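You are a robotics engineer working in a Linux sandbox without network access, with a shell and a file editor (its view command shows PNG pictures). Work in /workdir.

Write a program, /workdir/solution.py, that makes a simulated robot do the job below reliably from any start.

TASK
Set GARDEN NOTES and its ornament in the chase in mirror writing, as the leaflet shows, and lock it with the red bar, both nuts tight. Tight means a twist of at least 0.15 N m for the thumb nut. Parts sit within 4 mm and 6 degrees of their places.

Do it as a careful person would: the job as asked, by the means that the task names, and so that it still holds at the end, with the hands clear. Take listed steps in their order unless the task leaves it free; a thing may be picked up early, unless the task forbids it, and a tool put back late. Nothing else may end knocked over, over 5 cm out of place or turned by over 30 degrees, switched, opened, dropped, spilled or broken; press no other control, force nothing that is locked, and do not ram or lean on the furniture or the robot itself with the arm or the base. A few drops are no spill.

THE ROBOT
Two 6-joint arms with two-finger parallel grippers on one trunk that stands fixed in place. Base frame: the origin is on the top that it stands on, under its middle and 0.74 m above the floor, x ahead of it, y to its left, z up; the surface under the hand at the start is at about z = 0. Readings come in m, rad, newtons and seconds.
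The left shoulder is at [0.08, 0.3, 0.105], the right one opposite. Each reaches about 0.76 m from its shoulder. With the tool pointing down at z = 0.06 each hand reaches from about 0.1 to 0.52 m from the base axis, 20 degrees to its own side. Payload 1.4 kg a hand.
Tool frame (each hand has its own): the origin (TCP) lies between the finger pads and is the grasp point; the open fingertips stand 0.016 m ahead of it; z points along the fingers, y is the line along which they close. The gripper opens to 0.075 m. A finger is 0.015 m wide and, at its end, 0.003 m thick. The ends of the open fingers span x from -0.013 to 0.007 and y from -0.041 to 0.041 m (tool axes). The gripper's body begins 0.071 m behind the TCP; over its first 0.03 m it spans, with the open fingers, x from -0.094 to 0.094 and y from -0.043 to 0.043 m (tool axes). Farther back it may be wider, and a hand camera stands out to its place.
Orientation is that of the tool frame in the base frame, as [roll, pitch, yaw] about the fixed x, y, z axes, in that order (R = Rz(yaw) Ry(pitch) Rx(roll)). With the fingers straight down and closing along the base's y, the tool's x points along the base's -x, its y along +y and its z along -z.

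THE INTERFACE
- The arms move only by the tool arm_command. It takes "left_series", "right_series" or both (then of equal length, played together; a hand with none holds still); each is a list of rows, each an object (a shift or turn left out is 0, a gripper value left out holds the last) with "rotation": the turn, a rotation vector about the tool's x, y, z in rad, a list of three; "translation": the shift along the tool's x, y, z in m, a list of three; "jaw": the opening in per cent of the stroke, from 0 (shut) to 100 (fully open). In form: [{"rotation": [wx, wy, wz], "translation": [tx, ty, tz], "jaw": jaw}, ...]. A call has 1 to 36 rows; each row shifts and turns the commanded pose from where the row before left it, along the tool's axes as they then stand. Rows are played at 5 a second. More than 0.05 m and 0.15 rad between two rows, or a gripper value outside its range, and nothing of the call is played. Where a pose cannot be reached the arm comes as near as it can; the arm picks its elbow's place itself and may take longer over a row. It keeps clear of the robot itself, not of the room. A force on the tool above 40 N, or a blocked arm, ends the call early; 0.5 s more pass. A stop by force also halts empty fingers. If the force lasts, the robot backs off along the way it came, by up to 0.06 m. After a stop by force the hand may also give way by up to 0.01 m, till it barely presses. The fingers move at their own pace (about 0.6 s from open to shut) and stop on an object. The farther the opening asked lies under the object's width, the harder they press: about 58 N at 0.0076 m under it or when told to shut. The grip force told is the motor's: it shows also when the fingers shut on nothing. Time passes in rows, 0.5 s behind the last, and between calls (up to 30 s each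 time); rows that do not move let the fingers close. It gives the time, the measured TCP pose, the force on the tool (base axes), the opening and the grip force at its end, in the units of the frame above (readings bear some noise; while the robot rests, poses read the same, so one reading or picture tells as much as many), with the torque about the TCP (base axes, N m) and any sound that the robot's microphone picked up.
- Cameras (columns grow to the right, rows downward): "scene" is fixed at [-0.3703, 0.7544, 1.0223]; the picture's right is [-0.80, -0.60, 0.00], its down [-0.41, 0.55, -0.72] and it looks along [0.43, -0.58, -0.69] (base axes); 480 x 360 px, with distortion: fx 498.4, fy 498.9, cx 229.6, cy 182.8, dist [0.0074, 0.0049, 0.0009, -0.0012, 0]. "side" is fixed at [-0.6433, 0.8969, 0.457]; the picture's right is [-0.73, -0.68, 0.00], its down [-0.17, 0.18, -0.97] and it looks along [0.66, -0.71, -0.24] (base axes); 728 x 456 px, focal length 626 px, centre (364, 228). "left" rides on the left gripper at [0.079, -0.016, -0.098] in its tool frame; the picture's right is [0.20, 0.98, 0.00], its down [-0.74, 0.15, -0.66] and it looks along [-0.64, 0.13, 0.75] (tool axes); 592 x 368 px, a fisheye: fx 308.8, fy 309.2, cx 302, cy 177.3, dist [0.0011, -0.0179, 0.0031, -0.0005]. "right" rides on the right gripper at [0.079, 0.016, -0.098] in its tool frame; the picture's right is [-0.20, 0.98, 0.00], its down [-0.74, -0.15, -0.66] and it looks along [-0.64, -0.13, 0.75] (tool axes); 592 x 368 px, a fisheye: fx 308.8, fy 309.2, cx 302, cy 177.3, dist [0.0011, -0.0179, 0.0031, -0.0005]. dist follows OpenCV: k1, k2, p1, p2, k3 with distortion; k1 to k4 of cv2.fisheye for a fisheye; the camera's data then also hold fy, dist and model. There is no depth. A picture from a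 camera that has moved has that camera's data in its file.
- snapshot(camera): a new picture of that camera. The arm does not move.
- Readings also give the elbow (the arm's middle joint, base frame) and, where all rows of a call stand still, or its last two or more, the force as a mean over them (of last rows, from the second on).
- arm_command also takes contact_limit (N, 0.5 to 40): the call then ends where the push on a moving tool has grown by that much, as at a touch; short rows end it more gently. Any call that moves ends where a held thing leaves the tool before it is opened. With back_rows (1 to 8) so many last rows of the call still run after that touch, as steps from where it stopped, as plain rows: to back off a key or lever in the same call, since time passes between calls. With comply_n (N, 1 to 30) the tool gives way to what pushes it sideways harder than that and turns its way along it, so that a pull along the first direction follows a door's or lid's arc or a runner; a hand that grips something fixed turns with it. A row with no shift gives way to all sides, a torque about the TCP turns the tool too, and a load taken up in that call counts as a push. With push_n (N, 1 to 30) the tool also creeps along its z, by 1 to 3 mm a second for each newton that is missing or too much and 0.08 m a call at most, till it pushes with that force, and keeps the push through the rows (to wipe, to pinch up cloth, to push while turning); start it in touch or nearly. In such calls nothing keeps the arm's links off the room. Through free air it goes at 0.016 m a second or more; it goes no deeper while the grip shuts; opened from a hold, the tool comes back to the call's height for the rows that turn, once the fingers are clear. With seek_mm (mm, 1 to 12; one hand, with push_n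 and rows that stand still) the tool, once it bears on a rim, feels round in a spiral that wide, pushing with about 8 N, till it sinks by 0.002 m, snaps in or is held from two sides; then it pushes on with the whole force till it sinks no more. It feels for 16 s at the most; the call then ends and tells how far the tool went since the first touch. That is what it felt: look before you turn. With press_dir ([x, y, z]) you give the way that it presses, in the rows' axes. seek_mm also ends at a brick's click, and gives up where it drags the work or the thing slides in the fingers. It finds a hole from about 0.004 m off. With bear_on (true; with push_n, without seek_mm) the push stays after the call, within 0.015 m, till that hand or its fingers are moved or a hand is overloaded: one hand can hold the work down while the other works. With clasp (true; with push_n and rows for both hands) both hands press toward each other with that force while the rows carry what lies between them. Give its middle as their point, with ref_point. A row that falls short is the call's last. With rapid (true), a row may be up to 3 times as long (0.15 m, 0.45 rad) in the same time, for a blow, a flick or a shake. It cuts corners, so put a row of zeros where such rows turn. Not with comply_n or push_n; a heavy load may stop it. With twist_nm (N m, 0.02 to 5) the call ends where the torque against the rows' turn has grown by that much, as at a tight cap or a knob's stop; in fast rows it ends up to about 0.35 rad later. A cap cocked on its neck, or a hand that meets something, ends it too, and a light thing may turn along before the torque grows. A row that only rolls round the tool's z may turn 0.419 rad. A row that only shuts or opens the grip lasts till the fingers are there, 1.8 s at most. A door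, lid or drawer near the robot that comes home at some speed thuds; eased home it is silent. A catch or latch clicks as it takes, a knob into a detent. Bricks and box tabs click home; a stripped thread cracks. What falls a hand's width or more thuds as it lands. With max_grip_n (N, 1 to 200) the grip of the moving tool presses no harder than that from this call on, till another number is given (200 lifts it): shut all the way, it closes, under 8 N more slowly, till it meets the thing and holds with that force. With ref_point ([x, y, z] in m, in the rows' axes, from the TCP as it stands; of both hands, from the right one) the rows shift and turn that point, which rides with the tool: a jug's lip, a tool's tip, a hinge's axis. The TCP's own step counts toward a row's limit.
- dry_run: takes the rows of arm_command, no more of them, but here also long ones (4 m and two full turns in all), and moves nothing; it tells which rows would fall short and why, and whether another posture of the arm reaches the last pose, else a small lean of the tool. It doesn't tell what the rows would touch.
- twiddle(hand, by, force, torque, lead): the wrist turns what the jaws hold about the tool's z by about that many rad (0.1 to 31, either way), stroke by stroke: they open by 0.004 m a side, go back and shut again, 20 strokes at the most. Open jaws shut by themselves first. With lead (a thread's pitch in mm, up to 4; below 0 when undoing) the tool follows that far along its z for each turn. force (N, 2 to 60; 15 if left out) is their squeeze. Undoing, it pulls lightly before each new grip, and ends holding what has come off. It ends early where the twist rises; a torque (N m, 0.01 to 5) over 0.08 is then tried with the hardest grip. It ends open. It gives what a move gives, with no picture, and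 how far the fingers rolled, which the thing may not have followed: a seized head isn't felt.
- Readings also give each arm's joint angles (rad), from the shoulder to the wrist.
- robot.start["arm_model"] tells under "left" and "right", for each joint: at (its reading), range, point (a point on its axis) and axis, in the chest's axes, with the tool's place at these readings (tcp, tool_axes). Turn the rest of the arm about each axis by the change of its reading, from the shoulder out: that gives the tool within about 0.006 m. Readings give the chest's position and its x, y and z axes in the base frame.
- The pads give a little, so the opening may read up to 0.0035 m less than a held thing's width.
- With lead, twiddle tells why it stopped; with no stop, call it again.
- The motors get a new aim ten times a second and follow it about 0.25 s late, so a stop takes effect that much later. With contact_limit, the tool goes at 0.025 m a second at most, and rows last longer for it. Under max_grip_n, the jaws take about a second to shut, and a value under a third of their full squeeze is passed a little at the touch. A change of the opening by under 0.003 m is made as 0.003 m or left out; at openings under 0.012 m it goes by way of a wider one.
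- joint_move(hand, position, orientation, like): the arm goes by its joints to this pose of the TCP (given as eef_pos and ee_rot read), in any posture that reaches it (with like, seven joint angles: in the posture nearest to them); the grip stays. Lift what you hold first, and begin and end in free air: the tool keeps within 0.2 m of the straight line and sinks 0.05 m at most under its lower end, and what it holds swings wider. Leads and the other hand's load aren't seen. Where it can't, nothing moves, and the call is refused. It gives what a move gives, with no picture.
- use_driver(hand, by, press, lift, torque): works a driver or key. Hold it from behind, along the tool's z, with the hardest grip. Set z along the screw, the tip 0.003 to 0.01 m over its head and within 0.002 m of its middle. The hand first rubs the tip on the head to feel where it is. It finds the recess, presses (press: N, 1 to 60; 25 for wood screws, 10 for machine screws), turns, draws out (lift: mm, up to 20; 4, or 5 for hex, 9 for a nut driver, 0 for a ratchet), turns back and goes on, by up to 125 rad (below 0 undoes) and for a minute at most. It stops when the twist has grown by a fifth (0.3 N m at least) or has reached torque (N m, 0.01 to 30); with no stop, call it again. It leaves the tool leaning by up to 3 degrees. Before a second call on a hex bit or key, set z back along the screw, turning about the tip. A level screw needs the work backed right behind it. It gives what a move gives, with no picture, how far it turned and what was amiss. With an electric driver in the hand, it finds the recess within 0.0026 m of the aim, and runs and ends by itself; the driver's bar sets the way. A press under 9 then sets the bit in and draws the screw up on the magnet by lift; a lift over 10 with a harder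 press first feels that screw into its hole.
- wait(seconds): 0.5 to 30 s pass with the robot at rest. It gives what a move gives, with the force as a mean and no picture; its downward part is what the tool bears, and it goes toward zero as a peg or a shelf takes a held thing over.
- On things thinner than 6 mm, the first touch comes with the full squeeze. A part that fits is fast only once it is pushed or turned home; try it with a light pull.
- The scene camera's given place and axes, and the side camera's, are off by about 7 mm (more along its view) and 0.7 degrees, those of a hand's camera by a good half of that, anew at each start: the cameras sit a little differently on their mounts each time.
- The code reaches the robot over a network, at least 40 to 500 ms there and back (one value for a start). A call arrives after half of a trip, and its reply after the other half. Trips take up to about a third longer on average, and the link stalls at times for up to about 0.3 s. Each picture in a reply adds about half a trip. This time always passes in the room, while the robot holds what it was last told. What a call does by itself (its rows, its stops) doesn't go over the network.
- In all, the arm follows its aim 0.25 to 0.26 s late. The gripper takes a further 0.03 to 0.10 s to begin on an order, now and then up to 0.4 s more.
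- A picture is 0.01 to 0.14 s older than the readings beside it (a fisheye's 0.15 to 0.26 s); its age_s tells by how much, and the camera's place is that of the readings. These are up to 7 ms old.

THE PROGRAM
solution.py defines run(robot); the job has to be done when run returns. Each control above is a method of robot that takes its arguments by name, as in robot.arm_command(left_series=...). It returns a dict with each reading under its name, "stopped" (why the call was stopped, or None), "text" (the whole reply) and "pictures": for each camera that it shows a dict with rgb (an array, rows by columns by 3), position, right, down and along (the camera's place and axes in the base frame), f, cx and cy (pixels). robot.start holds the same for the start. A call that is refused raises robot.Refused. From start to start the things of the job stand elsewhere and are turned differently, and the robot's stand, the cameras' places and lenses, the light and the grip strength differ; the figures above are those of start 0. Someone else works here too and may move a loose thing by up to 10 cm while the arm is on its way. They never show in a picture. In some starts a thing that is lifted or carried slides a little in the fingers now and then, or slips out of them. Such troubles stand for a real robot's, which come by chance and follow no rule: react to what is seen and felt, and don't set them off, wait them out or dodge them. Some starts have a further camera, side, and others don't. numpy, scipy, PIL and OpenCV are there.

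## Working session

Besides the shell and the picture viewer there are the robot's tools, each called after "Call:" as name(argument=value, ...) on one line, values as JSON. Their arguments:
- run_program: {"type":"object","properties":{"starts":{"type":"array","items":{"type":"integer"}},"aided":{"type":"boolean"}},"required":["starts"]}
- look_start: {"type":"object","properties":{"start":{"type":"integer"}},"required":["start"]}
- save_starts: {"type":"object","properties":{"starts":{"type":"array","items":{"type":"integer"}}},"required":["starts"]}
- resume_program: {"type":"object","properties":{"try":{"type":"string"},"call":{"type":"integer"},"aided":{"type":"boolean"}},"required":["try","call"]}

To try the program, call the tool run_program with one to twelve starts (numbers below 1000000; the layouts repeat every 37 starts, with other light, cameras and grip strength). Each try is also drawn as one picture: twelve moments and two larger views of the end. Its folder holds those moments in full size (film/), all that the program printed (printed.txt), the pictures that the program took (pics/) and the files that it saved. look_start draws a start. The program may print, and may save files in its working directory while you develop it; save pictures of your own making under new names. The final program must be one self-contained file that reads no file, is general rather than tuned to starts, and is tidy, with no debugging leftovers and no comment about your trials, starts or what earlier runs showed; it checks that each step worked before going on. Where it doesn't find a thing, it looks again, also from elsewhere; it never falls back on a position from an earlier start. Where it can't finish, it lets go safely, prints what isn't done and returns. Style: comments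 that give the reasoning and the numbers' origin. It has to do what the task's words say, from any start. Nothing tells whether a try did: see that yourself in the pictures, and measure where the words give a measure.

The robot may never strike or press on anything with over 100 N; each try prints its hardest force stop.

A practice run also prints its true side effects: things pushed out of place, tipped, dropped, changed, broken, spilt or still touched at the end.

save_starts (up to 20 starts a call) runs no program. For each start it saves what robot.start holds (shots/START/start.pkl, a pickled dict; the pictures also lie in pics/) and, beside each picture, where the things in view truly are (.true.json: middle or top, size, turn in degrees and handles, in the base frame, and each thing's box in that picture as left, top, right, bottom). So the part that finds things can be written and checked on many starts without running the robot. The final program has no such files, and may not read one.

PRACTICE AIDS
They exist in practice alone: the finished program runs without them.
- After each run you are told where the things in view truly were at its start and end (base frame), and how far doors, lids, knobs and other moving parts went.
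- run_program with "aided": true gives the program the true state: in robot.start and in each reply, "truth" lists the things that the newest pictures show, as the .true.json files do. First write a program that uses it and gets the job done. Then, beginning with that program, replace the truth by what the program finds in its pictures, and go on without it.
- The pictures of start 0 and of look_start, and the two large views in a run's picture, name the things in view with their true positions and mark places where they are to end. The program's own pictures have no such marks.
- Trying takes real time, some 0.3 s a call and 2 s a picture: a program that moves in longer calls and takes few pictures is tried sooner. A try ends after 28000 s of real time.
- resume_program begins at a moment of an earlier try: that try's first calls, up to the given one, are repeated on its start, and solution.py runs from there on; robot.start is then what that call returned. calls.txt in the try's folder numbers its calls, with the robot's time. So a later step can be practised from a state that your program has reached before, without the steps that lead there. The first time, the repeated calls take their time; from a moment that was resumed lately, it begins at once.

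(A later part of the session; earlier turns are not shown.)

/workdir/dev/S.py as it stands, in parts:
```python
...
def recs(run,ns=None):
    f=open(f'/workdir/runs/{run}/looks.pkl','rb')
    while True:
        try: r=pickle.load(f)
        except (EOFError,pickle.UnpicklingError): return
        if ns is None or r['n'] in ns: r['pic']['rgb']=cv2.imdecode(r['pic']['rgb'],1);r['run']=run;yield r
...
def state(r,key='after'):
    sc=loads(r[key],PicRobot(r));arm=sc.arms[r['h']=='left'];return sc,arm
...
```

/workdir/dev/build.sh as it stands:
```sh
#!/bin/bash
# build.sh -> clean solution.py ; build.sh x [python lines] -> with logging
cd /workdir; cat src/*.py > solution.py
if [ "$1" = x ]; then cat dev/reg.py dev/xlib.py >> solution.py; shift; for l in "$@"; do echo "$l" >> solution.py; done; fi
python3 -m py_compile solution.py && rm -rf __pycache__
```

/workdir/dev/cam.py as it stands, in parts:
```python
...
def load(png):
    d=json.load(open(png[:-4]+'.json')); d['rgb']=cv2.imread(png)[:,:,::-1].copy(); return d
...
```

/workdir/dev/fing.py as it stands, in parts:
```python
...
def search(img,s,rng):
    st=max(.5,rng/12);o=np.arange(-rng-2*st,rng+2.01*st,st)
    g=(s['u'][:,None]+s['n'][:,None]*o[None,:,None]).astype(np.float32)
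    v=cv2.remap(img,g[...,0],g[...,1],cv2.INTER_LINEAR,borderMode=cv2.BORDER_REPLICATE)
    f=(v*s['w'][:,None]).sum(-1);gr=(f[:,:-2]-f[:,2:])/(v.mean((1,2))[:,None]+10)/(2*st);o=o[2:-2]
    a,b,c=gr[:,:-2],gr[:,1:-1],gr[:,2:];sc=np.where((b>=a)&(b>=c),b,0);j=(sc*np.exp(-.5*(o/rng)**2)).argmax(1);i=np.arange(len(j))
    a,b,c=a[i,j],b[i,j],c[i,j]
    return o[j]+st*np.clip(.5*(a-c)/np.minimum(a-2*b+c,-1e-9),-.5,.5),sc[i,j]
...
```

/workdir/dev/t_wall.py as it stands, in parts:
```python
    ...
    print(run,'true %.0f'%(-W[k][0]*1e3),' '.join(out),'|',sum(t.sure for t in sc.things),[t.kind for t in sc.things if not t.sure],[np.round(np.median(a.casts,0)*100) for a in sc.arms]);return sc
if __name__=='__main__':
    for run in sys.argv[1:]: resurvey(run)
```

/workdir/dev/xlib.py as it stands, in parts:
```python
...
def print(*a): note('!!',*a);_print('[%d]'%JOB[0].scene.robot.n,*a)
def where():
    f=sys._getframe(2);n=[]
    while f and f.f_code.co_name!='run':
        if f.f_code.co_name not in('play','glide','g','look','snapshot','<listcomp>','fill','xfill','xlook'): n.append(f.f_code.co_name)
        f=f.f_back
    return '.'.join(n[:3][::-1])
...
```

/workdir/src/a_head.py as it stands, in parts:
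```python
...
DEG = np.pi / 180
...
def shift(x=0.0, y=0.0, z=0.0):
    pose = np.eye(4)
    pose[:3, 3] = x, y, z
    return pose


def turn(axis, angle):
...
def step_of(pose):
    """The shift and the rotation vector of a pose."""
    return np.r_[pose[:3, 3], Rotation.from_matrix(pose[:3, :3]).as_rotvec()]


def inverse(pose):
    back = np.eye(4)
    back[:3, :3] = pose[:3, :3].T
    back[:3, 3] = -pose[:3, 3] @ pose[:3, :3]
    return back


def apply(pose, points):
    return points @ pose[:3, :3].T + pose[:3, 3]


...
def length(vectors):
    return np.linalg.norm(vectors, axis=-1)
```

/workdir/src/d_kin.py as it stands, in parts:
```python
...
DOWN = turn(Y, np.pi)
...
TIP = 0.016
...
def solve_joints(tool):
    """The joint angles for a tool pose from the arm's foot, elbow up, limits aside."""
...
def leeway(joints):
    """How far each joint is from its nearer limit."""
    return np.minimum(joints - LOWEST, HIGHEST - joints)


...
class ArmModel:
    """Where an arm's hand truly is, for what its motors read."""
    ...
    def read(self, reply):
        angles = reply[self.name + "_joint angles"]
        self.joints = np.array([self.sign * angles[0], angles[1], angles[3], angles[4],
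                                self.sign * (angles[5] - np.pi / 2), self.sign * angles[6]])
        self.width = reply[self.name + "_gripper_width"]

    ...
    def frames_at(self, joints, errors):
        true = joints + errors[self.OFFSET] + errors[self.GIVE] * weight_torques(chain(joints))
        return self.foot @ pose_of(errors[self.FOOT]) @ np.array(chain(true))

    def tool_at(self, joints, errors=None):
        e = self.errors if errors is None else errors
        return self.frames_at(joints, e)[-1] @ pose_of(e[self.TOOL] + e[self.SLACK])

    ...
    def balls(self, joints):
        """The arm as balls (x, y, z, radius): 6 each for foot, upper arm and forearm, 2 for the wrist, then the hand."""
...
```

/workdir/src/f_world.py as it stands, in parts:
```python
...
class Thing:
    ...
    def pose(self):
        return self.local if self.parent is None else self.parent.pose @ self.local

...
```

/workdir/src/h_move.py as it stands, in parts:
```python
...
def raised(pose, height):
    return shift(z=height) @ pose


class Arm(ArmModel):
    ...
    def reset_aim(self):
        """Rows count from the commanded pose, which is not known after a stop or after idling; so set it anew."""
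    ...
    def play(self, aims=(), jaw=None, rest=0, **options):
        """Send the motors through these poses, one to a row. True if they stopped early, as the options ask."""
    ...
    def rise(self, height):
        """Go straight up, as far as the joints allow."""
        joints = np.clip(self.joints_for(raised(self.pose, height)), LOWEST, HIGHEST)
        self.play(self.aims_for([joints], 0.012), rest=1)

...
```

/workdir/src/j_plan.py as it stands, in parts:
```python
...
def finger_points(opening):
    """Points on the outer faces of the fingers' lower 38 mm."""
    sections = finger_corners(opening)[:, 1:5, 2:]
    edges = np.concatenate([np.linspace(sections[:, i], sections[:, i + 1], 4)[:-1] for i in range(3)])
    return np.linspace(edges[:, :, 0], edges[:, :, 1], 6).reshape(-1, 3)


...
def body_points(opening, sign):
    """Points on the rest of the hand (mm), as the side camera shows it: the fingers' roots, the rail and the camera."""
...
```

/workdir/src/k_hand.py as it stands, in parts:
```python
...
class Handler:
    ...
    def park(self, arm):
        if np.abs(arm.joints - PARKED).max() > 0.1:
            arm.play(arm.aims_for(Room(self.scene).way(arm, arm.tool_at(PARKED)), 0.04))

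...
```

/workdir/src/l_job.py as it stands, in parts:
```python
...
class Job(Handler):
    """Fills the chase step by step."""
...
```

```bash
cd /workdir; cat > dev/selfmap.py <<'EOF'
def run(robot):
    import random
    job=Job(robot);arm=job.scene.arms[0];rng=np.random.default_rng(int(abs(robot.start['right_eef_pos'][2])*1e6));out=[]
    w=[.046,.033,0.,.075][rng.integers(4)]
    arm.rise(.2-arm.pose[Z,3]);job.park(arm);job.park(job.scene.arms[1]);arm.play(jaw=w,rest=3);arm.reset_aim()
    for i in range(170):
        h=rng.uniform(-100,100)*DEG;yaw=rng.uniform(-118,118)*DEG;tilt=rng.uniform(-32,40)*DEG;lean=rng.choice([0,0,-13,13])*DEG;z=rng.choice([.006,.016,.016,.05])
        def P(r,z,h=h,k=1): return raised(arm.foot,-.105)@turn(Z,h)@shift(r,0,z)@turn(Z,yaw*k)@turn(X,lean*k)@turn(Y,tilt*k)@DOWN@shift(z=-TIP)
        rs=np.arange(.25,.06,-.007)
        poses=[P(.25,.12,h/2,.5),P(.25,.1)]+[P(r,z) for r in rs]
        rows=[];a=arm.aim
        for p in poses:
            s=step_of(inverse(a)@p);rows.append(dict(translation=s[:3].tolist(),rotation=s[3:].tolist()));a=p
        try: t=robot.dry_run(right_series=rows)
        except robot.Refused as e: t=dict(text='REF '+str(e))
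        out.append(dict(w=w,par=(h,yaw,tilt,lean,z),poses=poses,text=t['text'],keys=list(t)))
    pickle.dump(out,open('selfmap.pkl','wb'))
EOF
dev/build.sh x "$(cat dev/selfmap.py)"
```

```text
(no output)
```

Call:
run_program(starts=[0,2,5,12])

```text
start 0: the program ran to its end; ended at 48 s after 177 calls; force stops 0; side effects: none; picture: runs/023_start0/film.png
truly, at the start (base frame, m): type chase middle [0.375, -0.03, 0.013], turned -90.0 degrees; spacing stick middle [0.314, 0.156, 0.007], turned 1.0 degrees; letter g block middle [0.253, -0.224, 0.012], turned -4.0 degrees; letter a block middle [0.477, 0.105, 0.012], turned 167.0 degrees; letter r block middle [0.124, -0.184, 0.012], turned 136.0 degrees; letter d block middle [0.185, 0.041, 0.012], turned -117.0 degrees; letter e block middle [0.271, 0.222, 0.012], turned 113.0 degrees; letter n block middle [0.421, -0.417, 0.012], turned -118.0 degrees; spacing stick middle [0.332, 0.347, 0.007], turned 173.0 degrees; letter n block middle [0.118, -0.011, 0.012], turned 47.0 degrees; letter o block middle [0.497, -0.15, 0.012], turned -58.0 degrees; letter t block middle [0.423, 0.239, 0.012], turned -170.0 degrees; letter e block middle [0.397, -0.163, 0.012], turned -150.0 degrees; letter s block middle [0.123, -0.074, 0.012], turned -45.0 degrees; leaf block middle [0.242, -0.083, 0.012], turned 63.0 degrees; spacing stick middle [0.457, -0.273, 0.007], turned -78.0 degrees
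truly, at the end (base frame, m): type chase middle [0.375, -0.03, 0.013], turned -90.0 degrees; spacing stick middle [0.314, 0.156, 0.007], turned 1.0 degrees; letter g block middle [0.253, -0.224, 0.012], turned -4.0 degrees; letter a block middle [0.477, 0.105, 0.012], turned 167.0 degrees; letter r block middle [0.124, -0.184, 0.012], turned 136.0 degrees; letter d block middle [0.185, 0.041, 0.012], turned -117.0 degrees; letter e block middle [0.271, 0.222, 0.012], turned 113.0 degrees; letter n block middle [0.421, -0.417, 0.012], turned -118.0 degrees; spacing stick middle [0.332, 0.347, 0.007], turned 173.0 degrees; letter n block middle [0.118, -0.011, 0.012], turned 47.0 degrees; letter o block middle [0.497, -0.15, 0.012], turned -58.0 degrees; letter t block middle [0.423, 0.239, 0.012], turned -170.0 degrees; letter e block middle [0.397, -0.163, 0.012], turned -150.0 degrees; letter s block middle [0.123, -0.074, 0.012], turned -45.0 degrees; leaf block middle [0.242, -0.083, 0.012], turned 63.0 degrees; spacing stick middle [0.457, -0.273, 0.007], turned -78.0 degrees

start 2: the program ran to its end; ended at 63 s after 177 calls; force stops 0; side effects: none; picture: runs/023_start2/film.png
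truly, at the start (base frame, m): type chase middle [0.375, -0.03, 0.013], turned -90.0 degrees; spacing stick middle [0.3, 0.207, 0.007], turned -10.0 degrees; letter g block middle [0.158, -0.052, 0.012], turned -38.0 degrees; letter a block middle [0.494, 0.077, 0.012], turned -114.0 degrees; letter r block middle [0.207, -0.333, 0.012], turned -48.0 degrees; letter d block middle [0.383, 0.108, 0.012], turned 134.0 degrees; letter e block middle [0.454, 0.15, 0.012], turned 2.0 degrees; letter n block middle [0.275, -0.219, 0.012], turned 133.0 degrees; spacing stick middle [0.319, 0.322, 0.007], turned -21.0 degrees; letter n block middle [0.299, 0.144, 0.012], turned -7.0 degrees; letter o block middle [0.233, -0.273, 0.012], turned 85.0 degrees; letter t block middle [0.211, 0.016, 0.012], turned 170.0 degrees; letter e block middle [0.23, -0.155, 0.012], turned -121.0 degrees; letter s block middle [0.472, -0.165, 0.012], turned 5.0 degrees; leaf block middle [0.426, 0.234, 0.012], turned -103.0 degrees; spacing stick middle [0.364, -0.26, 0.007], turned 87.0 degrees
truly, at the end (base frame, m): type chase middle [0.375, -0.03, 0.013], turned -90.0 degrees; spacing stick middle [0.3, 0.207, 0.007], turned -10.0 degrees; letter g block middle [0.158, -0.052, 0.012], turned -38.0 degrees; letter a block middle [0.494, 0.077, 0.012], turned -114.0 degrees; letter r block middle [0.207, -0.333, 0.012], turned -48.0 degrees; letter d block middle [0.383, 0.108, 0.012], turned 134.0 degrees; letter e block middle [0.454, 0.15, 0.012], turned 2.0 degrees; letter n block middle [0.275, -0.219, 0.012], turned 133.0 degrees; spacing stick middle [0.319, 0.322, 0.007], turned -21.0 degrees; letter n block middle [0.299, 0.144, 0.012], turned -7.0 degrees; letter o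 block middle [0.233, -0.273, 0.012], turned 85.0 degrees; letter t block middle [0.211, 0.016, 0.012], turned 170.0 degrees; letter e block middle [0.23, -0.155, 0.012], turned -121.0 degrees; letter s block middle [0.472, -0.165, 0.012], turned 5.0 degrees; leaf block middle [0.426, 0.234, 0.012], turned -103.0 degrees; spacing stick middle [0.364, -0.26, 0.007], turned 87.0 degrees

start 5: the program ran to its end; ended at 32 s after 177 calls; force stops 0; side effects: none; picture: runs/023_start5/film.png
truly, at the start (base frame, m): type chase middle [0.358, -0.045, 0.013], turned -102.0 degrees; spacing stick middle [0.398, 0.149, 0.007], turned -170.0 degrees; letter g block middle [0.487, -0.248, 0.012], turned 169.0 degrees; letter a block middle [0.496, 0.023, 0.012], turned -160.0 degrees; letter r block middle [0.188, -0.112, 0.012], turned -95.0 degrees; letter d block middle [0.35, 0.294, 0.012], turned 56.0 degrees; letter e block middle [0.398, 0.376, 0.012], turned 148.0 degrees; letter n block middle [0.43, -0.247, 0.012], turned -117.0 degrees; spacing stick middle [0.534, 0.304, 0.007], turned -4.0 degrees; letter n block middle [0.245, 0.113, 0.012], turned 45.0 degrees; letter o block middle [0.286, -0.21, 0.012], turned -89.0 degrees; letter t block middle [0.145, 0.118, 0.012], turned -102.0 degrees; letter e block middle [0.364, -0.26, 0.012], turned -96.0 degrees; letter s block middle [0.438, -0.194, 0.012], turned 105.0 degrees; leaf block middle [0.074, 0.106, 0.012], turned 144.0 degrees; spacing stick middle [0.35, -0.347, 0.007], turned 180.0 degrees
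truly, at the end (base frame, m): type chase middle [0.358, -0.045, 0.013], turned -102.0 degrees; spacing stick middle [0.398, 0.149, 0.007], turned -170.0 degrees; letter g block middle [0.487, -0.248, 0.012], turned 169.0 degrees; letter a block middle [0.496, 0.023, 0.012], turned -160.0 degrees; letter r block middle [0.188, -0.112, 0.012], turned -95.0 degrees; letter d block middle [0.35, 0.294, 0.012], turned 56.0 degrees; letter e block middle [0.398, 0.376, 0.012], turned 148.0 degrees; letter n block middle [0.43, -0.247, 0.012], turned -117.0 degrees; spacing stick middle [0.534, 0.304, 0.007], turned -4.0 degrees; letter n block middle [0.245, 0.113, 0.012], turned 45.0 degrees; letter o block middle [0.286, -0.21, 0.012], turned -89.0 degrees; letter t block middle [0.145, 0.118, 0.012], turned -102.0 degrees; letter e block middle [0.364, -0.26, 0.012], turned -96.0 degrees; letter s block middle [0.438, -0.194, 0.012], turned 105.0 degrees; spacing stick middle [0.35, -0.347, 0.007], turned 180.0 degrees; red clamp bar middle [0.165, -0.021, 0.005], turned -146.0 degrees

start 12: the program ran to its end; ended at 30 s after 177 calls; force stops 0; side effects: none; picture: runs/023_start12/film.png
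truly, at the start (base frame, m): type chase middle [0.372, -0.02, 0.013], turned 92.0 degrees; spacing stick middle [0.375, 0.336, 0.007], turned -166.0 degrees; letter g block middle [0.367, -0.362, 0.012], turned -125.0 degrees; letter a block middle [0.385, 0.126, 0.012], turned -79.0 degrees; letter r block middle [0.436, -0.375, 0.012], turned -164.0 degrees; letter d block middle [0.477, 0.129, 0.012], turned -173.0 degrees; letter e block middle [0.21, 0.25, 0.012], turned -162.0 degrees; letter n block middle [0.253, -0.331, 0.012], turned 68.0 degrees; spacing stick middle [0.313, 0.199, 0.007], turned 100.0 degrees; letter n block middle [0.55, 0.248, 0.012], turned -62.0 degrees; letter o block middle [0.522, -0.312, 0.012], turned 107.0 degrees; letter t block middle [0.227, 0.087, 0.012], turned -76.0 degrees; letter e block middle [0.224, -0.098, 0.012], turned -40.0 degrees; letter s block middle [0.473, -0.205, 0.012], turned 4.0 degrees; leaf block middle [0.387, 0.196, 0.012], turned 18.0 degrees; spacing stick middle [0.321, -0.179, 0.007], turned 163.0 degrees
truly, at the end (base frame, m): type chase middle [0.372, -0.02, 0.013], turned 92.0 degrees; spacing stick middle [0.375, 0.336, 0.007], turned -166.0 degrees; letter g block middle [0.367, -0.362, 0.012], turned -125.0 degrees; letter a block middle [0.385, 0.126, 0.012], turned -79.0 degrees; letter r block middle [0.436, -0.375, 0.012], turned -164.0 degrees; letter d block middle [0.477, 0.129, 0.012], turned -173.0 degrees; letter e block middle [0.21, 0.25, 0.012], turned -162.0 degrees; letter n block middle [0.253, -0.331, 0.012], turned 68.0 degrees; spacing stick middle [0.313, 0.199, 0.007], turned 100.0 degrees; letter n block middle [0.55, 0.248, 0.012], turned -62.0 degrees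; letter o block middle [0.522, -0.312, 0.012], turned 107.0 degrees; letter t block middle [0.227, 0.087, 0.012], turned -76.0 degrees; letter e block middle [0.224, -0.098, 0.012], turned -40.0 degrees; letter s block middle [0.473, -0.205, 0.012], turned 4.0 degrees; leaf block middle [0.387, 0.196, 0.012], turned 18.0 degrees; spacing stick middle [0.321, -0.179, 0.007], turned 163.0 degrees
```

```bash
cd /workdir; cat > /tmp/a.py <<'EOF'
exec(open('/workdir/dev/S.py').read())
D=[d for f in glob.glob('/workdir/runs/023*/selfmap.pkl') for d in pickle.load(open(f,'rb'))]
print(len(D),D[0]['keys'],set(d['w'] for d in D))
for d in D[:7]: print(np.round(np.array(d['par'])/DEG),d['text'][:900],'\n')
EOF
python3 /tmp/a.py
```

```text
680 ['stopped', 'text', 'right hand would fall short', 'pictures'] {0.075, 0.046}
[ 92. -30. -17.  13.   3.] right hand would fall short: row 3, 20, 21, 22, 23, 24, 25, 26, 27, 28, 29, 30 (row 3: the arm would meet the robot's body; short by 0.034 m and 0.0 rad; no clear posture reaches the last pose from here) 

[-34.   7.   0. -13.   1.] right hand would fall short: row 17, 18, 19, 20, 21, 22, 23, 24, 25, 26, 27, 28, 29, 30 (row 17: the arm would meet the robot's body; short by 0.007 m and 0.0 rad; no clear posture reaches the last pose from here) 

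[-40. 104. -30.   0.   0.] right hand would fall short: row 5, 6, 7, 8, 9, 10, 11, 12, 13, 14, 15, 16, 17, 18, 19, 20, 21, 22, 23, 24, 25, 26, 27, 28, 29, 30 (row 5: joint 6 at its end (1 is at the shoulder); short by 0.008 m and 0.0 rad; no clear posture reaches the last pose from here) 

[-5. 84. 40.  0.  0.] right hand would fall short: row 1, 2, 26, 27, 28, 29, 30 (row 1: joint 4 at its end (1 is at the shoulder); short by 0.025 m and 0.157 rad; no clear posture reaches the last pose from here) 

[67. 97. 39.  0.  3.] right hand would fall short: row 1, 2, 3, 4, 5, 6, 7, 8, 9, 10, 11, 12, 13, 14, 15, 16, 17, 18, 19, 20, 21, 22, 23, 24, 25, 26, 27, 28, 29, 30 (row 1: joint 4 at its end (1 is at the shoulder); short by 0.02 m and 0.175 rad; no clear posture reaches the last pose from here) 

[50.  6. 10. 13.  1.] right hand would fall short: row 21, 22, 23, 24, 25, 26, 27, 28, 29, 30 (row 21: the arm would meet the robot's body; short by 0.01 m and 0.0 rad; no clear posture reaches the last pose from here) 

[ 0. 27. 13.  0.  0.] right hand would fall short: row 20, 21, 22, 23, 24, 25, 26, 27, 28, 29, 30 (row 20: the arm would meet the robot's body; short by 0.006 m and 0.0 rad; no clear posture reaches the last pose from here) 
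```

```bash
cd /workdir; cat > dev/selffit.py <<'EOF'
exec(open('/workdir/dev/S.py').read())
import re
D=[d for f in glob.glob('/workdir/runs/023*/selfmap.pkl') for d in pickle.load(open(f,'rb'))]
arm=ArmModel('right');B=[]
for d in D:
    m=re.search(r'fall short: row ([\d, ]+)',d['text']);bad=set(int(x) for x in m.group(1).replace(',',' ').split()) if m else set()
    J=[solve_joints(inverse(arm.foot)@p) for p in d['poses']]
    for i in range(3,30):
        if i not in bad and i+1 in bad and leeway(J[i]).min()>.0 and leeway(J[i-1]).min()>0:
            B.append((d['w'],d['par'],J[i-1],J[i],d['poses'][i-1],d['poses'][i]));break
def to_self(w,j):
    P=apply(arm.tool_at(j),np.vstack([body_points(w,1),finger_points(w)]));b=arm.balls(j)[:12]
    d=length(P[:,None]-b[:,:3])-b[:,3];k=np.unravel_index(d.argmin(),d.shape);return d.min(),k[1],np.vstack([body_points(w,1),finger_points(w)])[k[0]]
if __name__=='__main__':
    print(len(B))
    G=np.array([to_self(b[0],b[3])[0] for b in B])*1e3
    print(np.percentile(G,[0,5,25,50,75,95,100]))
    for i in np.argsort(-G)[:len(B):len(B)//45]:
        b=B[i];g,k,p=to_self(b[0],b[3]);print('%.0f'%(g*1e3),k,p*1e3,b[0],np.round(np.array(b[1][:4])/DEG),b[1][4],'r %.0f'%(length((b[5]@shift(z=TIP)-arm.foot)[:2,3])*1e3),np.round(b[3]*100))
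EOF
python3 dev/selffit.py
```

```text
577
[-31.7 -22.8 -12.9  -5.5  14.1  33.1  41.1]
41 1 [  6.7 -25.7  15.6] 0.046 [-66. -37.  32. -13.] 0.006 r 110 [-140.   27.  225.  122.   -4.   47.]
37 4 [  7.  -63.5 -62. ] 0.075 [ -56. -105.   21.   13.] 0.016 r 180 [-163.  -40.  265.   83.  -42.  115.]
34 5 [  7.   58.5 -44. ] 0.075 [-88.  98.  27.  13.] 0.05 r 145 [ -87.   -5.  232.  130.   30. -104.]
31 4 [-40.  -63.5 -62. ] 0.075 [ -92. -114.   28.  -13.] 0.006 r 159 [-236.   -1.  250.  103.  -40.  122.]
30 2 [  6.7 -40.2  15.6] 0.075 [ 78. -42.  23. -13.] 0.016 r 110 [113.   9. 230. 121.  -1.  55.]
28 5 [-40.  49. -62.] 0.046 [-91. 103.  12.   0.] 0.016 r 145 [-104.  -39.  257.  104.   19. -124.]
26 5 [  7.   63.5 -62. ] 0.075 [56. 91.  9. 13.] 0.006 r 138 [ 137.  -12.  243.  110.    6. -121.]
24 8 [ 105.   30. -124.] 0.075 [-81.  73.  37.   0.] 0.016 r 131 [-74.  20. 233. 117.  35. -50.]
21 5 [ -59.  -43. -101.] 0.046 [  93. -115.    5.   13.] 0.016 r 173 [130. -69. 269.  90.  -6. 168.]
20 7 [105.   2. -92.] 0.075 [-86. -14.  33. -13.] 0.016 r 110 [-152.   29.  219.  128.    6.   31.]
18 4 [  7.   63.5 -62. ] 0.075 [ 32.  91.  31. -13.] 0.016 r 152 [139. -10. 255.  97.  52. -62.]
16 5 [  7. -49. -62.] 0.046 [-50. -95.   9.   0.] 0.016 r 131 [-139.  -43.  257.  107.  -14.  113.]
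14 7 [ 105.   30. -124.] 0.046 [ 50.  80.  28. -13.] 0.016 r 138 [165.  -8. 251. 102.  45. -48.]
11 5 [  7.  -63.5 -62. ] 0.075 [-66. -75.  -7.   0.] 0.016 r 145 [-129.  -45.  253.  102.   11.  117.]
8 5 [ 12. -43. -71.] 0.046 [-50. -45.   5. -13.] 0.006 r 96 [-96. -25. 251. 110.  12.  73.]
4 5 [  12.  -43. -101.] 0.075 [ 72. -61.  -7.  13.] 0.006 r 145 [ 93. -64. 268.  86.  -8.  77.]
1 5 [-40.  -63.5 -62. ] 0.075 [  90. -100.   -5.   13.] 0.05 r 152 [138. -76. 254. 112.   8. 156.]
-1 7 [ 105.    2. -124.] 0.075 [ 92. -30. -17.  13.] 0.05 r 131 [131. -81. 256. 105. -15.  28.]
-2 5 [  7.   63.5 -62. ] 0.075 [11. 94. -2.  0.] 0.016 r 124 [  51.  -55.  259.  110.   -3. -133.]
-3 4 [  7.   63.5 -62. ] 0.075 [-32.  75. -24.   0.] 0.016 r 131 [ -82.  -56.  259.  111.  -42. -157.]
-4 5 [  7.   63.5 -62. ] 0.075 [-16. 103.  20.   0.] 0.016 r 124 [ 52. -35. 261. 108.  30. -98.]
-4 5 [ -24.   43. -101.] 0.046 [-18.  87. -13. -13.] 0.016 r 131 [ -26.  -87.  270.  106.  -19. -146.]
-5 5 [  7.  -63.5 -62. ] 0.075 [ 10. -72. -18.   0.] 0.016 r 131 [ 29. -58. 259. 107.  31. 135.]
-5 5 [-40.  -63.5 -62. ] 0.075 [  31. -104.  -15.  -13.] 0.006 r 110 [ 50. -31. 251. 121.  21. 178.]
-6 5 [  7.   63.5 -62. ] 0.075 [-39.  54. -15.   0.] 0.05 r 124 [-70. -66. 248. 117. -21. -95.]
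-6 5 [  7.  -63.5 -62. ] 0.075 [ 50. -85.  -6.   0.] 0.016 r 124 [ 68. -56. 258. 109.  10. 130.]
-6 2 [  6.9 -46.3 -15.2] 0.075 [ 27. -65.  26.   0.] 0.016 r 82 [-21. -11. 250. 116. -19.  41.]
-7 5 [  7.   63.5 -62. ] 0.075 [-15.  91.  24.   0.] 0.016 r 117 [ 52. -20. 255. 110.  30. -76.]
-8 7 [105.   2. -92.] 0.075 [ 39. -28.  11.   0.] 0.016 r 75 [ 44. -36. 255. 114.  -4.  23.]
-8 3 [ 6.7 40.2 15.6] 0.075 [-66.  49.  18.  13.] 0.05 r 82 [-86. -17. 236. 135.  -1. -61.]
-8 7 [105.  30. -92.] 0.046 [-84.  36.  11.   0.] 0.016 r 124 [-123.  -17.  241.  107.    7.  -38.]
-9 5 [105.  30. -92.] 0.046 [ 45.  36.   0. -13.] 0.016 r 166 [112. -28. 246.  89.  22. -31.]
-10 5 [ 12. -43. -71.] 0.075 [-12. -37.  -9.   0.] 0.016 r 103 [-29. -68. 263. 106.   9.  57.]
-10 7 [ 105.   30. -124.] 0.075 [ 0. 27. 13.  0.] 0.006 r 131 [ 19.  -5. 237. 104.   7. -28.]
-11 5 [  7.  -58.5 -44. ] 0.075 [ 30. -69.  -5.   0.] 0.05 r 117 [ 32. -58. 246. 122.   7. 100.]
-12 5 [  12.  -43. -101.] 0.046 [ 20. -68.  14.  13.] 0.006 r 96 [-45. -40. 265. 104. -30.  34.]
-13 1 [  6.9 -47.6 -18.5] 0.075 [ 52. -80.  35.  13.] 0.006 r 82 [-16.   1. 259. 109. -37.  16.]
-13 5 [ 105.   30. -124.] 0.075 [-18.  18. -28.   0.] 0.016 r 208 [-41. -52. 261.  59. -19. -36.]
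-14 5 [105.  30. -92.] 0.075 [ 61.  21. -14.   0.] 0.016 r 180 [105. -39. 250.  80.  -9. -36.]
-14 5 [ 105.   30. -124.] 0.075 [ 39.  11. -23.  13.] 0.016 r 201 [ 42. -36. 251.  71. -36. -35.]
-16 0 [  6.7 -40.2  15.6] 0.075 [ 36. -60.  26.   0.] 0.016 r 68 [ -6. -13. 253. 118. -16.  33.]
-17 7 [105.  30. -92.] 0.075 [71. 20. 23.  0.] 0.016 r 117 [141.   8. 229. 117.   7. -16.]
-18 5 [105.   2. -92.] 0.075 [-98. -15. -22.  13.] 0.05 r 166 [-196.  -68.  254.   90.  -20.   10.]
-19 5 [105.  30. -92.] 0.075 [-92.  18. -24.  13.] 0.05 r 180 [-190.  -47.  244.   94.  -41.  -51.]
-21 7 [105.  23. -92.] 0.075 [-96.  -4.  26.  13.] 0.006 r 103 [-185.   15.  232.  116.  -15.  -20.]
-22 7 [105.  30. -92.] 0.046 [37. 28. 17.  0.] 0.016 r 117 [ 87.  -6. 236. 112.   8. -26.]
-24 7 [105.   2. -92.] 0.075 [-10. -36.  22.  13.] 0.016 r 96 [-69.  -7. 245. 113. -25.   3.]
-25 8 [105.  30. -92.] 0.075 [-16.   7.  23.  13.] 0.05 r 82 [-39.  -8. 231. 135. -12. -30.]
-32 8 [105.   2. -92.] 0.046 [-6. -4. 36.  0.] 0.05 r 61 [-15.   6. 233. 139.  -1.   2.]
```

```bash
cd /workdir; cat > /tmp/a.py <<'EOF'
__name__='x';exec(open('/workdir/dev/selffit.py').read())
from scipy.optimize import least_squares
Js=[(b[2]+b[3])/2 for b in B];W=np.array([b[0] for b in B]);T=np.array([arm.tool_at(j) for j in Js]);F=np.array([arm.frames_at(j,arm.errors) for j in Js])
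nb=len(body_points(.046,1))
PT=np.array([apply(t,np.vstack([body_points(w,1),finger_points(w)[:24]])) for t,w in zip(T,W)])
L=body_points(.046,1);grp=np.r_[np.where(L[:,0]>.05,3,np.where(L[:,2]<-.07,2,1)),[0]*24]
def box(P,c,h): d=np.abs(P-c)-h;return length(np.maximum(d,0))+np.minimum(d.max(-1),0)
def seg(P,a,b):
    ab=(b-a)[:,None];t=np.clip(((P-a[:,None])*ab).sum(-1)/(ab*ab).sum(-1),0,1);return length(P-a[:,None]-t[...,None]*ab)
def gaps(x):
    m=x[:4][grp];hx,hy,top,cx,rr,ru,r1=x[4:11]
    g1=box(PT,np.array([.06+cx,-.3,0]),np.array([hx,hy,top]))-rr-m
    g2=seg(PT,F[:,1,:3,3],F[:,2,:3,3])-ru-m
    g3=seg(PT,F[:,0,:3,3]*[1,1,.2],F[:,1,:3,3])-r1-m
    return np.c_[g1.min(1),g2.min(1),g3.min(1)]
best=None
for s in range(12):
    rng=np.random.default_rng(s)
    x0=np.array([0,0,0,0,.04,.09,.05,0,.005,.025,.04])+rng.normal(0,.012,11)
    r=least_squares(lambda x:np.r_[gaps(x).min(1)*1e3,x[:4]*30],x0,loss='soft_l1',f_scale=3)
    if best is None or r.cost<best.cost: best=r
g=gaps(best.x);print(best.x*1e3,np.percentile(g.min(1)*1e3,[0,5,25,50,75,95,100]),np.bincount(g.argmin(1)))
for i in np.argsort(-g.min(1))[:12]:
    b=B[i];print(g[i]*1e3,b[0],np.round(np.array(b[1][:4])/DEG),b[1][4],'r %.0f'%(length((b[5]@shift(z=TIP)-arm.foot)[:2,3])*1e3),np.round(b[3]*100))
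EOF
python3 /tmp/a.py
```

```text
[ 2.1  5.9 -6.2 -1.6  8.  75.5 43.7 -1.3 30.8 30.1 41.2] [-16.5  -8.2  -2.7  -0.1   2.8   7.6  19.1] [247  62 268]
[41.7 19.1 23.1] 0.075 [  7.  57.  19. -13.] 0.016 r 138 [ 68. -11. 244. 103.  33. -35.]
[41.7 19.1 23.1] 0.075 [  7.  57.  19. -13.] 0.016 r 138 [ 68. -11. 244. 103.  33. -35.]
[41.7 19.1 23.1] 0.075 [  7.  57.  19. -13.] 0.016 r 138 [ 68. -11. 244. 103.  33. -35.]
[24.9 19.  21.4] 0.046 [ 4. 38. 21. 13.] 0.016 r 82 [ 26.  -5. 242. 119.  -3. -52.]
[15.6 39.4 28.4] 0.046 [ -75. -117.  -12.  -13.] 0.016 r 131 [-146.  -26.  244.  124.   12.  189.]
[18.2 21.9 14.6] 0.075 [29. 43.  8.  0.] 0.006 r 124 [ 77. -22. 248. 101.   6. -48.]
[18.2 21.9 14.6] 0.075 [29. 43.  8.  0.] 0.006 r 124 [ 77. -22. 248. 101.   6. -48.]
[18.2 21.9 14.6] 0.075 [29. 43.  8.  0.] 0.006 r 124 [ 77. -22. 248. 101.   6. -48.]
[53.4 13.6 16.5] 0.075 [-42.  50.  19. -13.] 0.016 r 138 [-22.  -7. 241. 105.  32. -28.]
[53.4 13.6 16.5] 0.075 [-42.  50.  19. -13.] 0.016 r 138 [-22.  -7. 241. 105.  32. -28.]
[53.4 13.6 16.5] 0.075 [-42.  50.  19. -13.] 0.016 r 138 [-22.  -7. 241. 105.  32. -28.]
[13.5 29.5 18.4] 0.046 [ 85. 113.   3.   0.] 0.05 r 138 [ 187.  -58.  248.  124.    5. -158.]
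```

```bash
cd /workdir; for s in 137 142 111; do echo "== $s"; grep -v "glance" runs/022_start$s/log.txt | cut -c1-130 | sed -n '/HARD/,$p' | grep -v reset_aim | head -42; done
```

```text
== 137
HARD [('O', np.float64(3.4)), ('leaf', np.float64(1.6)), ('T', np.float64(1.0)), ('R', np.float64(0.9)), ('G', np.float64(0.7))]
TAKE O right 2 -16 L cost 6.9 [ 534.9 -468.9] 
49 144 l take.travel.park   lag [ 5 -5  6 -3 10 28] F [0 0 1] M0.01 w0.0 
51 150 r take.take.travel   lag [ 5  0  8  4 -5 -7] F [-4  1 -1] M-0.03 w45.6 
52 152 r take.take.shake   lag [ 1  0  3 -2 -1 -2] F [2 0 2] M0.03 w45.6 
53 LOOK r take.take.confirm 19    
54 155 r take.take.lower   lag [  2  -3  18 -25   1  -3] F [0 0 0] M0.03 w45.6 
55 158 r take.settle.shake   lag [ 2 -1 -7  0  1  0] F [ 0  0 -1] M-0.01 w45.6 
56 160 r take.settle.shake   lag [1 1 0 1 1 0] F [-2  0 -1] M-0.01 w45.6 
57 163 r take.settle.shake   lag [ 1  0  3 -3  1  0] F [ 0  1 -1] M0.01 w45.6 
58 165 r take.take   lag [ 1  6  5  4 -6  0] F [2 0 5] M-0.01 w0.0 
59 166 r take.take   lag [ 1  2 -1 -3 -6  0] F [1 0 0] M0.00 w46.4 
!! O the jaws missed the O
60 168 r free_hand.rise   lag [ 1 -4 -4  9 -1  0] F [ 0  0 -1] M0.00 w46.4 
TAKE O right 1 -32  cost 7.4 [ 534.3 -469. ] spot[ 440. -320.]
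61 173 r take.take.travel   lag [-2  2  0  6 10  7] F [-4  1 -1] M-0.02 w41.4 
62 176 r take.take.shake   lag [  0  -5   7 -10   5   0] F [-1  1 -2] M-0.01 w41.4 
63 LOOK r take.take.confirm 18   LOST O 
!! O the O is not where it was
64 178 r free_hand.rise   lag [-1 -7  3 10  1  0] F [-1  0 -2] M0.05 w41.4 
TAKE O right 1 -32  cost 6.7 [ 544.3 -476.4] spot[ 440. -320.]
69 196 r take.take.travel   lag [  1   9  -5  -6  12 -10] F [0 0 1] M0.00 w41.4 
70 199 r take.take.shake   lag [ 1  0  3 -4  3 -7] F [ 0  0 -1] M0.01 w41.4 
71 LOOK r take.take.confirm 19    
72 202 r take.take.lower   lag [  1   2  12 -24   9  -8] F [0 0 1] M0.01 w41.4 
73 204 r take.settle.shake   lag [ 2  1  2 -2  3 -3] F [ 2 -1  0] M-0.02 w41.4 
74 206 r take.take   lag [ 2  1  2 -2  3 -3] F [1 0 0] M0.02 w27.7 
75 208 r take.take.rise   lag [ -1   3 -14  10   1  -3] F [ 0 -1 -1] M0.01 w27.7 
76 214 r put_down.carry.travel   lag [  0   4  -6  13   0 -11] F [-1  0 -1] M-0.01 w27.7 
77 218 r put_down.lower   lag [  1  10   6 -15   2 -13] F [ 3 -2  4] M0.01 w27.7 STOP stopped in row 11 (right hand): the force on
79 221 r put_down.release   lag [ 0  0  1 -3  0 -2] F [0 0 0] M0.00 w40.7 
80 222 r put_down.release.rise   lag [  1  -4 -11  14   1  -1] F [ 0  0 -1] M0.02 w40.7 
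81 LOOK r put_down.release 19 A:24/0.30 D:38/0.48 chase:234/0.91 T:65/0.52 leaf:63/0.43   
82 224 r withdraw.free_hand.rise   lag [  1  -2 -10  14   1  -1] F [ 1  0 -1] M0.01 w40.7 
83 229 r withdraw.park   lag [-13  -3   7  17  10  15] F [0 0 0] M0.01 w40.7 
END t 229 real 580
== 142
HARD [('leaf', np.float64(3.6)), ('stick', np.float64(2.1)), ('D', np.float64(0.5)), ('T', np.float64(0.2)), ('E', np.float64(0.2)
TAKE leaf left 3 -32  cost 6.8 [583.5 134.1] spot[340. 100.]
47 127 l take.take.travel   lag [ -1  14 -15   0 -12 -12] F [-1  0  0] M-0.05 w47.0 
48 129 l take.take.shake   lag [ -4   6 -19   7  -5   0] F [ 0  1 -1] M0.03 w47.0 
49 LOOK l take.take.confirm 19    
50 132 l take.take.lower   lag [ -2   7  -2 -13 -11   4] F [-2  2  0] M0.00 w47.0 
51 134 l take.settle.shake   lag [  2   5 -18   2  -3  -1] F [ 4 -2  0] M0.02 w47.0 
52 137 l take.settle.shake   lag [-1  2 -3  2 -4 -3] F [-3  1  0] M0.01 w47.0 
53 140 l take.settle.shake   lag [-2  0  8  3 -2  1] F [-3  2  0] M0.01 w47.0 
54 142 l take.settle.shake   lag [ 2  3 -4  3  0  1] F [0 0 0] M-0.02 w47.0 
55 143 l take.take   lag [ 2  3 -4  3  1  1] F [1 0 3] M-0.03 w33.5 
56 145 l take.take.rise   lag [ 1  3 -9 15 -2  1] F [-4  0 -1] M0.01 w33.5 
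57 150 l put_down.carry.travel   lag [ 4 -2 -6 15 12 14] F [ 1  0 -1] M0.04 w33.5 
58 153 l put_down.lower   lag [  0  15   9 -24   6  14] F [-2  0  0] M0.01 w33.5 STOP stopped in row 11 (left hand): the force on 
60 155 l put_down.lower   lag [ -1  11   6 -23  -2  12] F [0 0 4] M0.05 w33.5 STOP stopped in row 2 (left hand): the force on the 
!! leaf something is in the way, 3 mm too high
62 157 l free_hand.rise   lag [ 2 -2 -5 10 -1 -1] F [ 0  0 -1] M0.02 w33.5 
63 159 l put_down.carry.travel   lag [ 1 -2 -4  7 -2  7] F [ 0  0 -1] M-0.04 w33.5 
64 162 l free_hand.put_down.lower   lag [ -1  13   9 -31  -6  10] F [-1  1  3] M0.01 w33.5 STOP stopped in row 10 (left hand): the
66 165 l free_hand.put_down.lower   lag [ -1  10   7 -28  -9  12] F [0 1 3] M-0.02 w33.5 STOP stopped in row 2 (left hand): the fo
!! leaf something is in the way, 3 mm too high
68 167 l free_hand.rise   lag [-1 -4 -8 12 -1 -1] F [-1  1 -2] M0.00 w33.5 
69 169 l put_down.carry.travel   lag [ 1 -6  1  3 -7  5] F [-1  0 -1] M0.00 w33.5 
70 172 l free_hand.put_down.lower   lag [ -2  12  12 -35 -12   4] F [-1  1  0] M0.01 w33.5 STOP stopped in row 10 (left hand): the
72 174 l free_hand.put_down.lower   lag [ -4   9   8 -28 -13   4] F [-2  1 11] M0.00 w33.5 
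73 175 l free_hand.put_down.release   lag [ -2   5   3  -9 -11   4] F [0 0 1] M0.00 w46.6 
74 177 l put_down.release.rise   lag [ 2  1 -8 13 -1  0] F [ 0  1 -2] M0.01 w46.6 
75 LOOK l free_hand.put_down.release 19 chase:182/0.91 E:73/0.53 R:74/0.50   
TAKE leaf left 0 0  cost 0.7 [338.1  99.3] 
76 182 l take.take.travel   lag [ 1  7 -8 10 11 -8] F [-2  1 -1] M-0.04 w46.6 
77 184 l take.take.shake   lag [ 2  1 -2  2  5  0] F [-2  1  0] M-0.01 w46.6 
78 LOOK l take.take.confirm 19 chase:145/0.90   
79 186 l take.take.lower   lag [-1  4  0 -5  5 -2] F [0 0 1] M-0.01 w46.6 
80 189 l take.settle.shake   lag [ 0 -4  8 -3  2  0] F [-1  1 -1] M-0.01 w46.6 
81 191 l take.settle.shake   lag [-1 -3 -3 -1 -1  0] F [ 2 -1  0] M0.00 w46.6 
82 194 l take.settle.shake   lag [ 0 -4 -2  2  1  2] F [0 0 0] M0.00 w46.6 
83 195 l take.take   lag [ 0 -4  0  0 -1  2] F [0 0 0] M0.02 w32.9 
84 197 l take.take.rise   lag [-1 -4 -7  9  0  1] F [ 1  0 -1] M-0.01 w32.9 
85 201 l carry.travel   lag [ 0  2 -2  7 -3  7] F [-2  3  0] M0.03 w32.9 
86 205 l put_down.carry.travel   lag [  0   2  -8   4   3 -13] F [-1  1  0] M0.01 w32.9 
87 209 l free_hand.put_down.lower   lag [ -2   7   4 -16   4 -11] F [-3  2  0] M0.04 w32.9 STOP stopped in row 11 (left hand): the
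89 211 l free_hand.put_down.release   lag [0 0 2 0 0 0] F [0 0 0] M0.03 w45.9 
== 111
HARD [('N', np.float64(10.0)), ('A', np.float64(0.9)), ('T', np.float64(0.5)), ('O', np.float64(0.3)), ('R', np.float64(0.2))]
TAKE N right 2 40  cost 10.5 [ 419.6 -421.1] 
59 151 r take.take.travel   lag [  0  11 -13  17   7  13] F [-3  0  0] M0.04 w45.6 
60 153 r take.take.shake   lag [ 1  3  0 -4  3  2] F [1 0 0] M-0.03 w45.6 
61 LOOK r take.take.confirm 19    
62 155 r take.take.lower   lag [  4   1   7 -16   8   2] F [0 0 1] M0.03 w45.6 
63 157 r take.settle.shake   lag [ 2 -3  0 -4  4  0] F [3 0 0] M-0.03 w45.6 
64 159 r take.settle.shake   lag [ 0 -1 -2  2  5  0] F [-1  0  0] M0.01 w45.6 
65 160 r take.take   lag [ 2 -1  2  1  5  0] F [-2  0  0] M0.00 w32.9 
66 162 r take.take.rise   lag [ 0 -5 -4 11  2  0] F [ 1  0 -1] M-0.01 w32.9 
67 167 r carry.travel   lag [ 1 -4  0 -5 -6 -7] F [ 0  2 -1] M0.01 w32.9 
68 169 r put_down.carry.travel   lag [ 0  4 -3  7 10  9] F [ 0 -3 -1] M0.02 w32.9 
69 172 r free_hand.put_down.lower   lag [  1   7   4 -14  -3   5] F [ 0 -1  3] M0.02 w32.9 
70 173 r free_hand.put_down.release   lag [ 1  7 -3 -3 -5  7] F [-1  0  1] M0.00 w45.9 
71 175 r put_down.release.rise   lag [ 0 -3 -6 11  2 -1] F [ 0  0 -1] M-0.03 w45.9 
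72 LOOK r free_hand.put_down.release 19 chase:115/0.45   
73 176 r withdraw.free_hand.rise   lag [ 2 -4 -5 10  2  1] F [ 0  1 -1] M-0.01 w45.9 
74 183 r withdraw.park   lag [ 3 -9  5  9 -1 24] F [0 1 0] M0.03 w45.9 
END t 183 real 511
```

```bash
cd /workdir; cat runs/022_start111/printed.txt | cut -c1-600; ls runs/022_start111/film; cat > /tmp/a.py <<'EOF'
exec(open('/workdir/dev/S.py').read())
for r in recs('022_start111'):
    sc,a=state(r)
    print(r['n'],r['tag'][-14:],a.name[0],(a.pose[:3,3]*1e3).round(),[(t.kind,*(t.pose[:2,3]*1e3).round().astype(int).tolist(),t.shown) for t in sc.things if t.kind in('D','stick')])
EOF
python3 /tmp/a.py | tail -9 | cut -c1-200
```

```text
[58] survey t 141 things 19 unsure [] missing [] wall -443
00_0s.png
01_14s.png
02_29s.png
03_45s.png
04_60s.png
05_75s.png
06_87s.png
07_106s.png
08_127s.png
09_151s.png
10_169s.png
11_183s.png
42 survey.glance r [ 346. -262.  172.] [('stick', 314, 153, np.int64(0)), ('D', 185, 39, np.int64(0))]
46 survey.glance l [345. 259. 173.] [('stick', 315, 153, np.int64(0)), ('D', 185, 39, np.int64(0)), ('stick', 333, 345, np.int64(112))]
48 survey.glance l [251. 308. 159.] [('stick', 315, 153, np.int64(0)), ('D', 185, 39, np.int64(0)), ('stick', 333, 345, np.int64(118))]
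50 survey.glance l [354. 109. 196.] [('stick', 314, 154, np.int64(90)), ('D', 185, 39, np.int64(105)), ('stick', 333, 346, np.int64(2))]
54 survey.glance r [ 203. -301.  159.] [('stick', 315, 154, np.int64(0)), ('D', 185, 39, np.int64(0)), ('stick', 333, 346, np.int64(0))]
56 survey.glance r [ 270. -314.  188.] [('stick', 315, 154, np.int64(0)), ('D', 185, 39, np.int64(0)), ('stick', 333, 346, np.int64(0)), ('stick', 455, -277, np.int64(122))]
58 survey.glance r [ 359. -263.  201.] [('stick', 315, 154, np.int64(0)), ('D', 185, 39, np.int64(0)), ('stick', 333, 346, np.int64(0)), ('stick', 456, -277, np.int64(115))]
61 e.take.confirm r [ 425. -412.   50.] [('stick', 315, 154, np.int64(0)), ('D', 185, 40, np.int64(0)), ('stick', 333, 346, np.int64(0)), ('stick', 456, -276, np.int64(10))]
72 t_down.release r [271.  99.  62.] [('stick', 314, 153, np.int64(78)), ('D', 184, 39, np.int64(9)), ('stick', 333, 345, np.int64(122)), ('stick', 455, -278, np.int64(0))]
```

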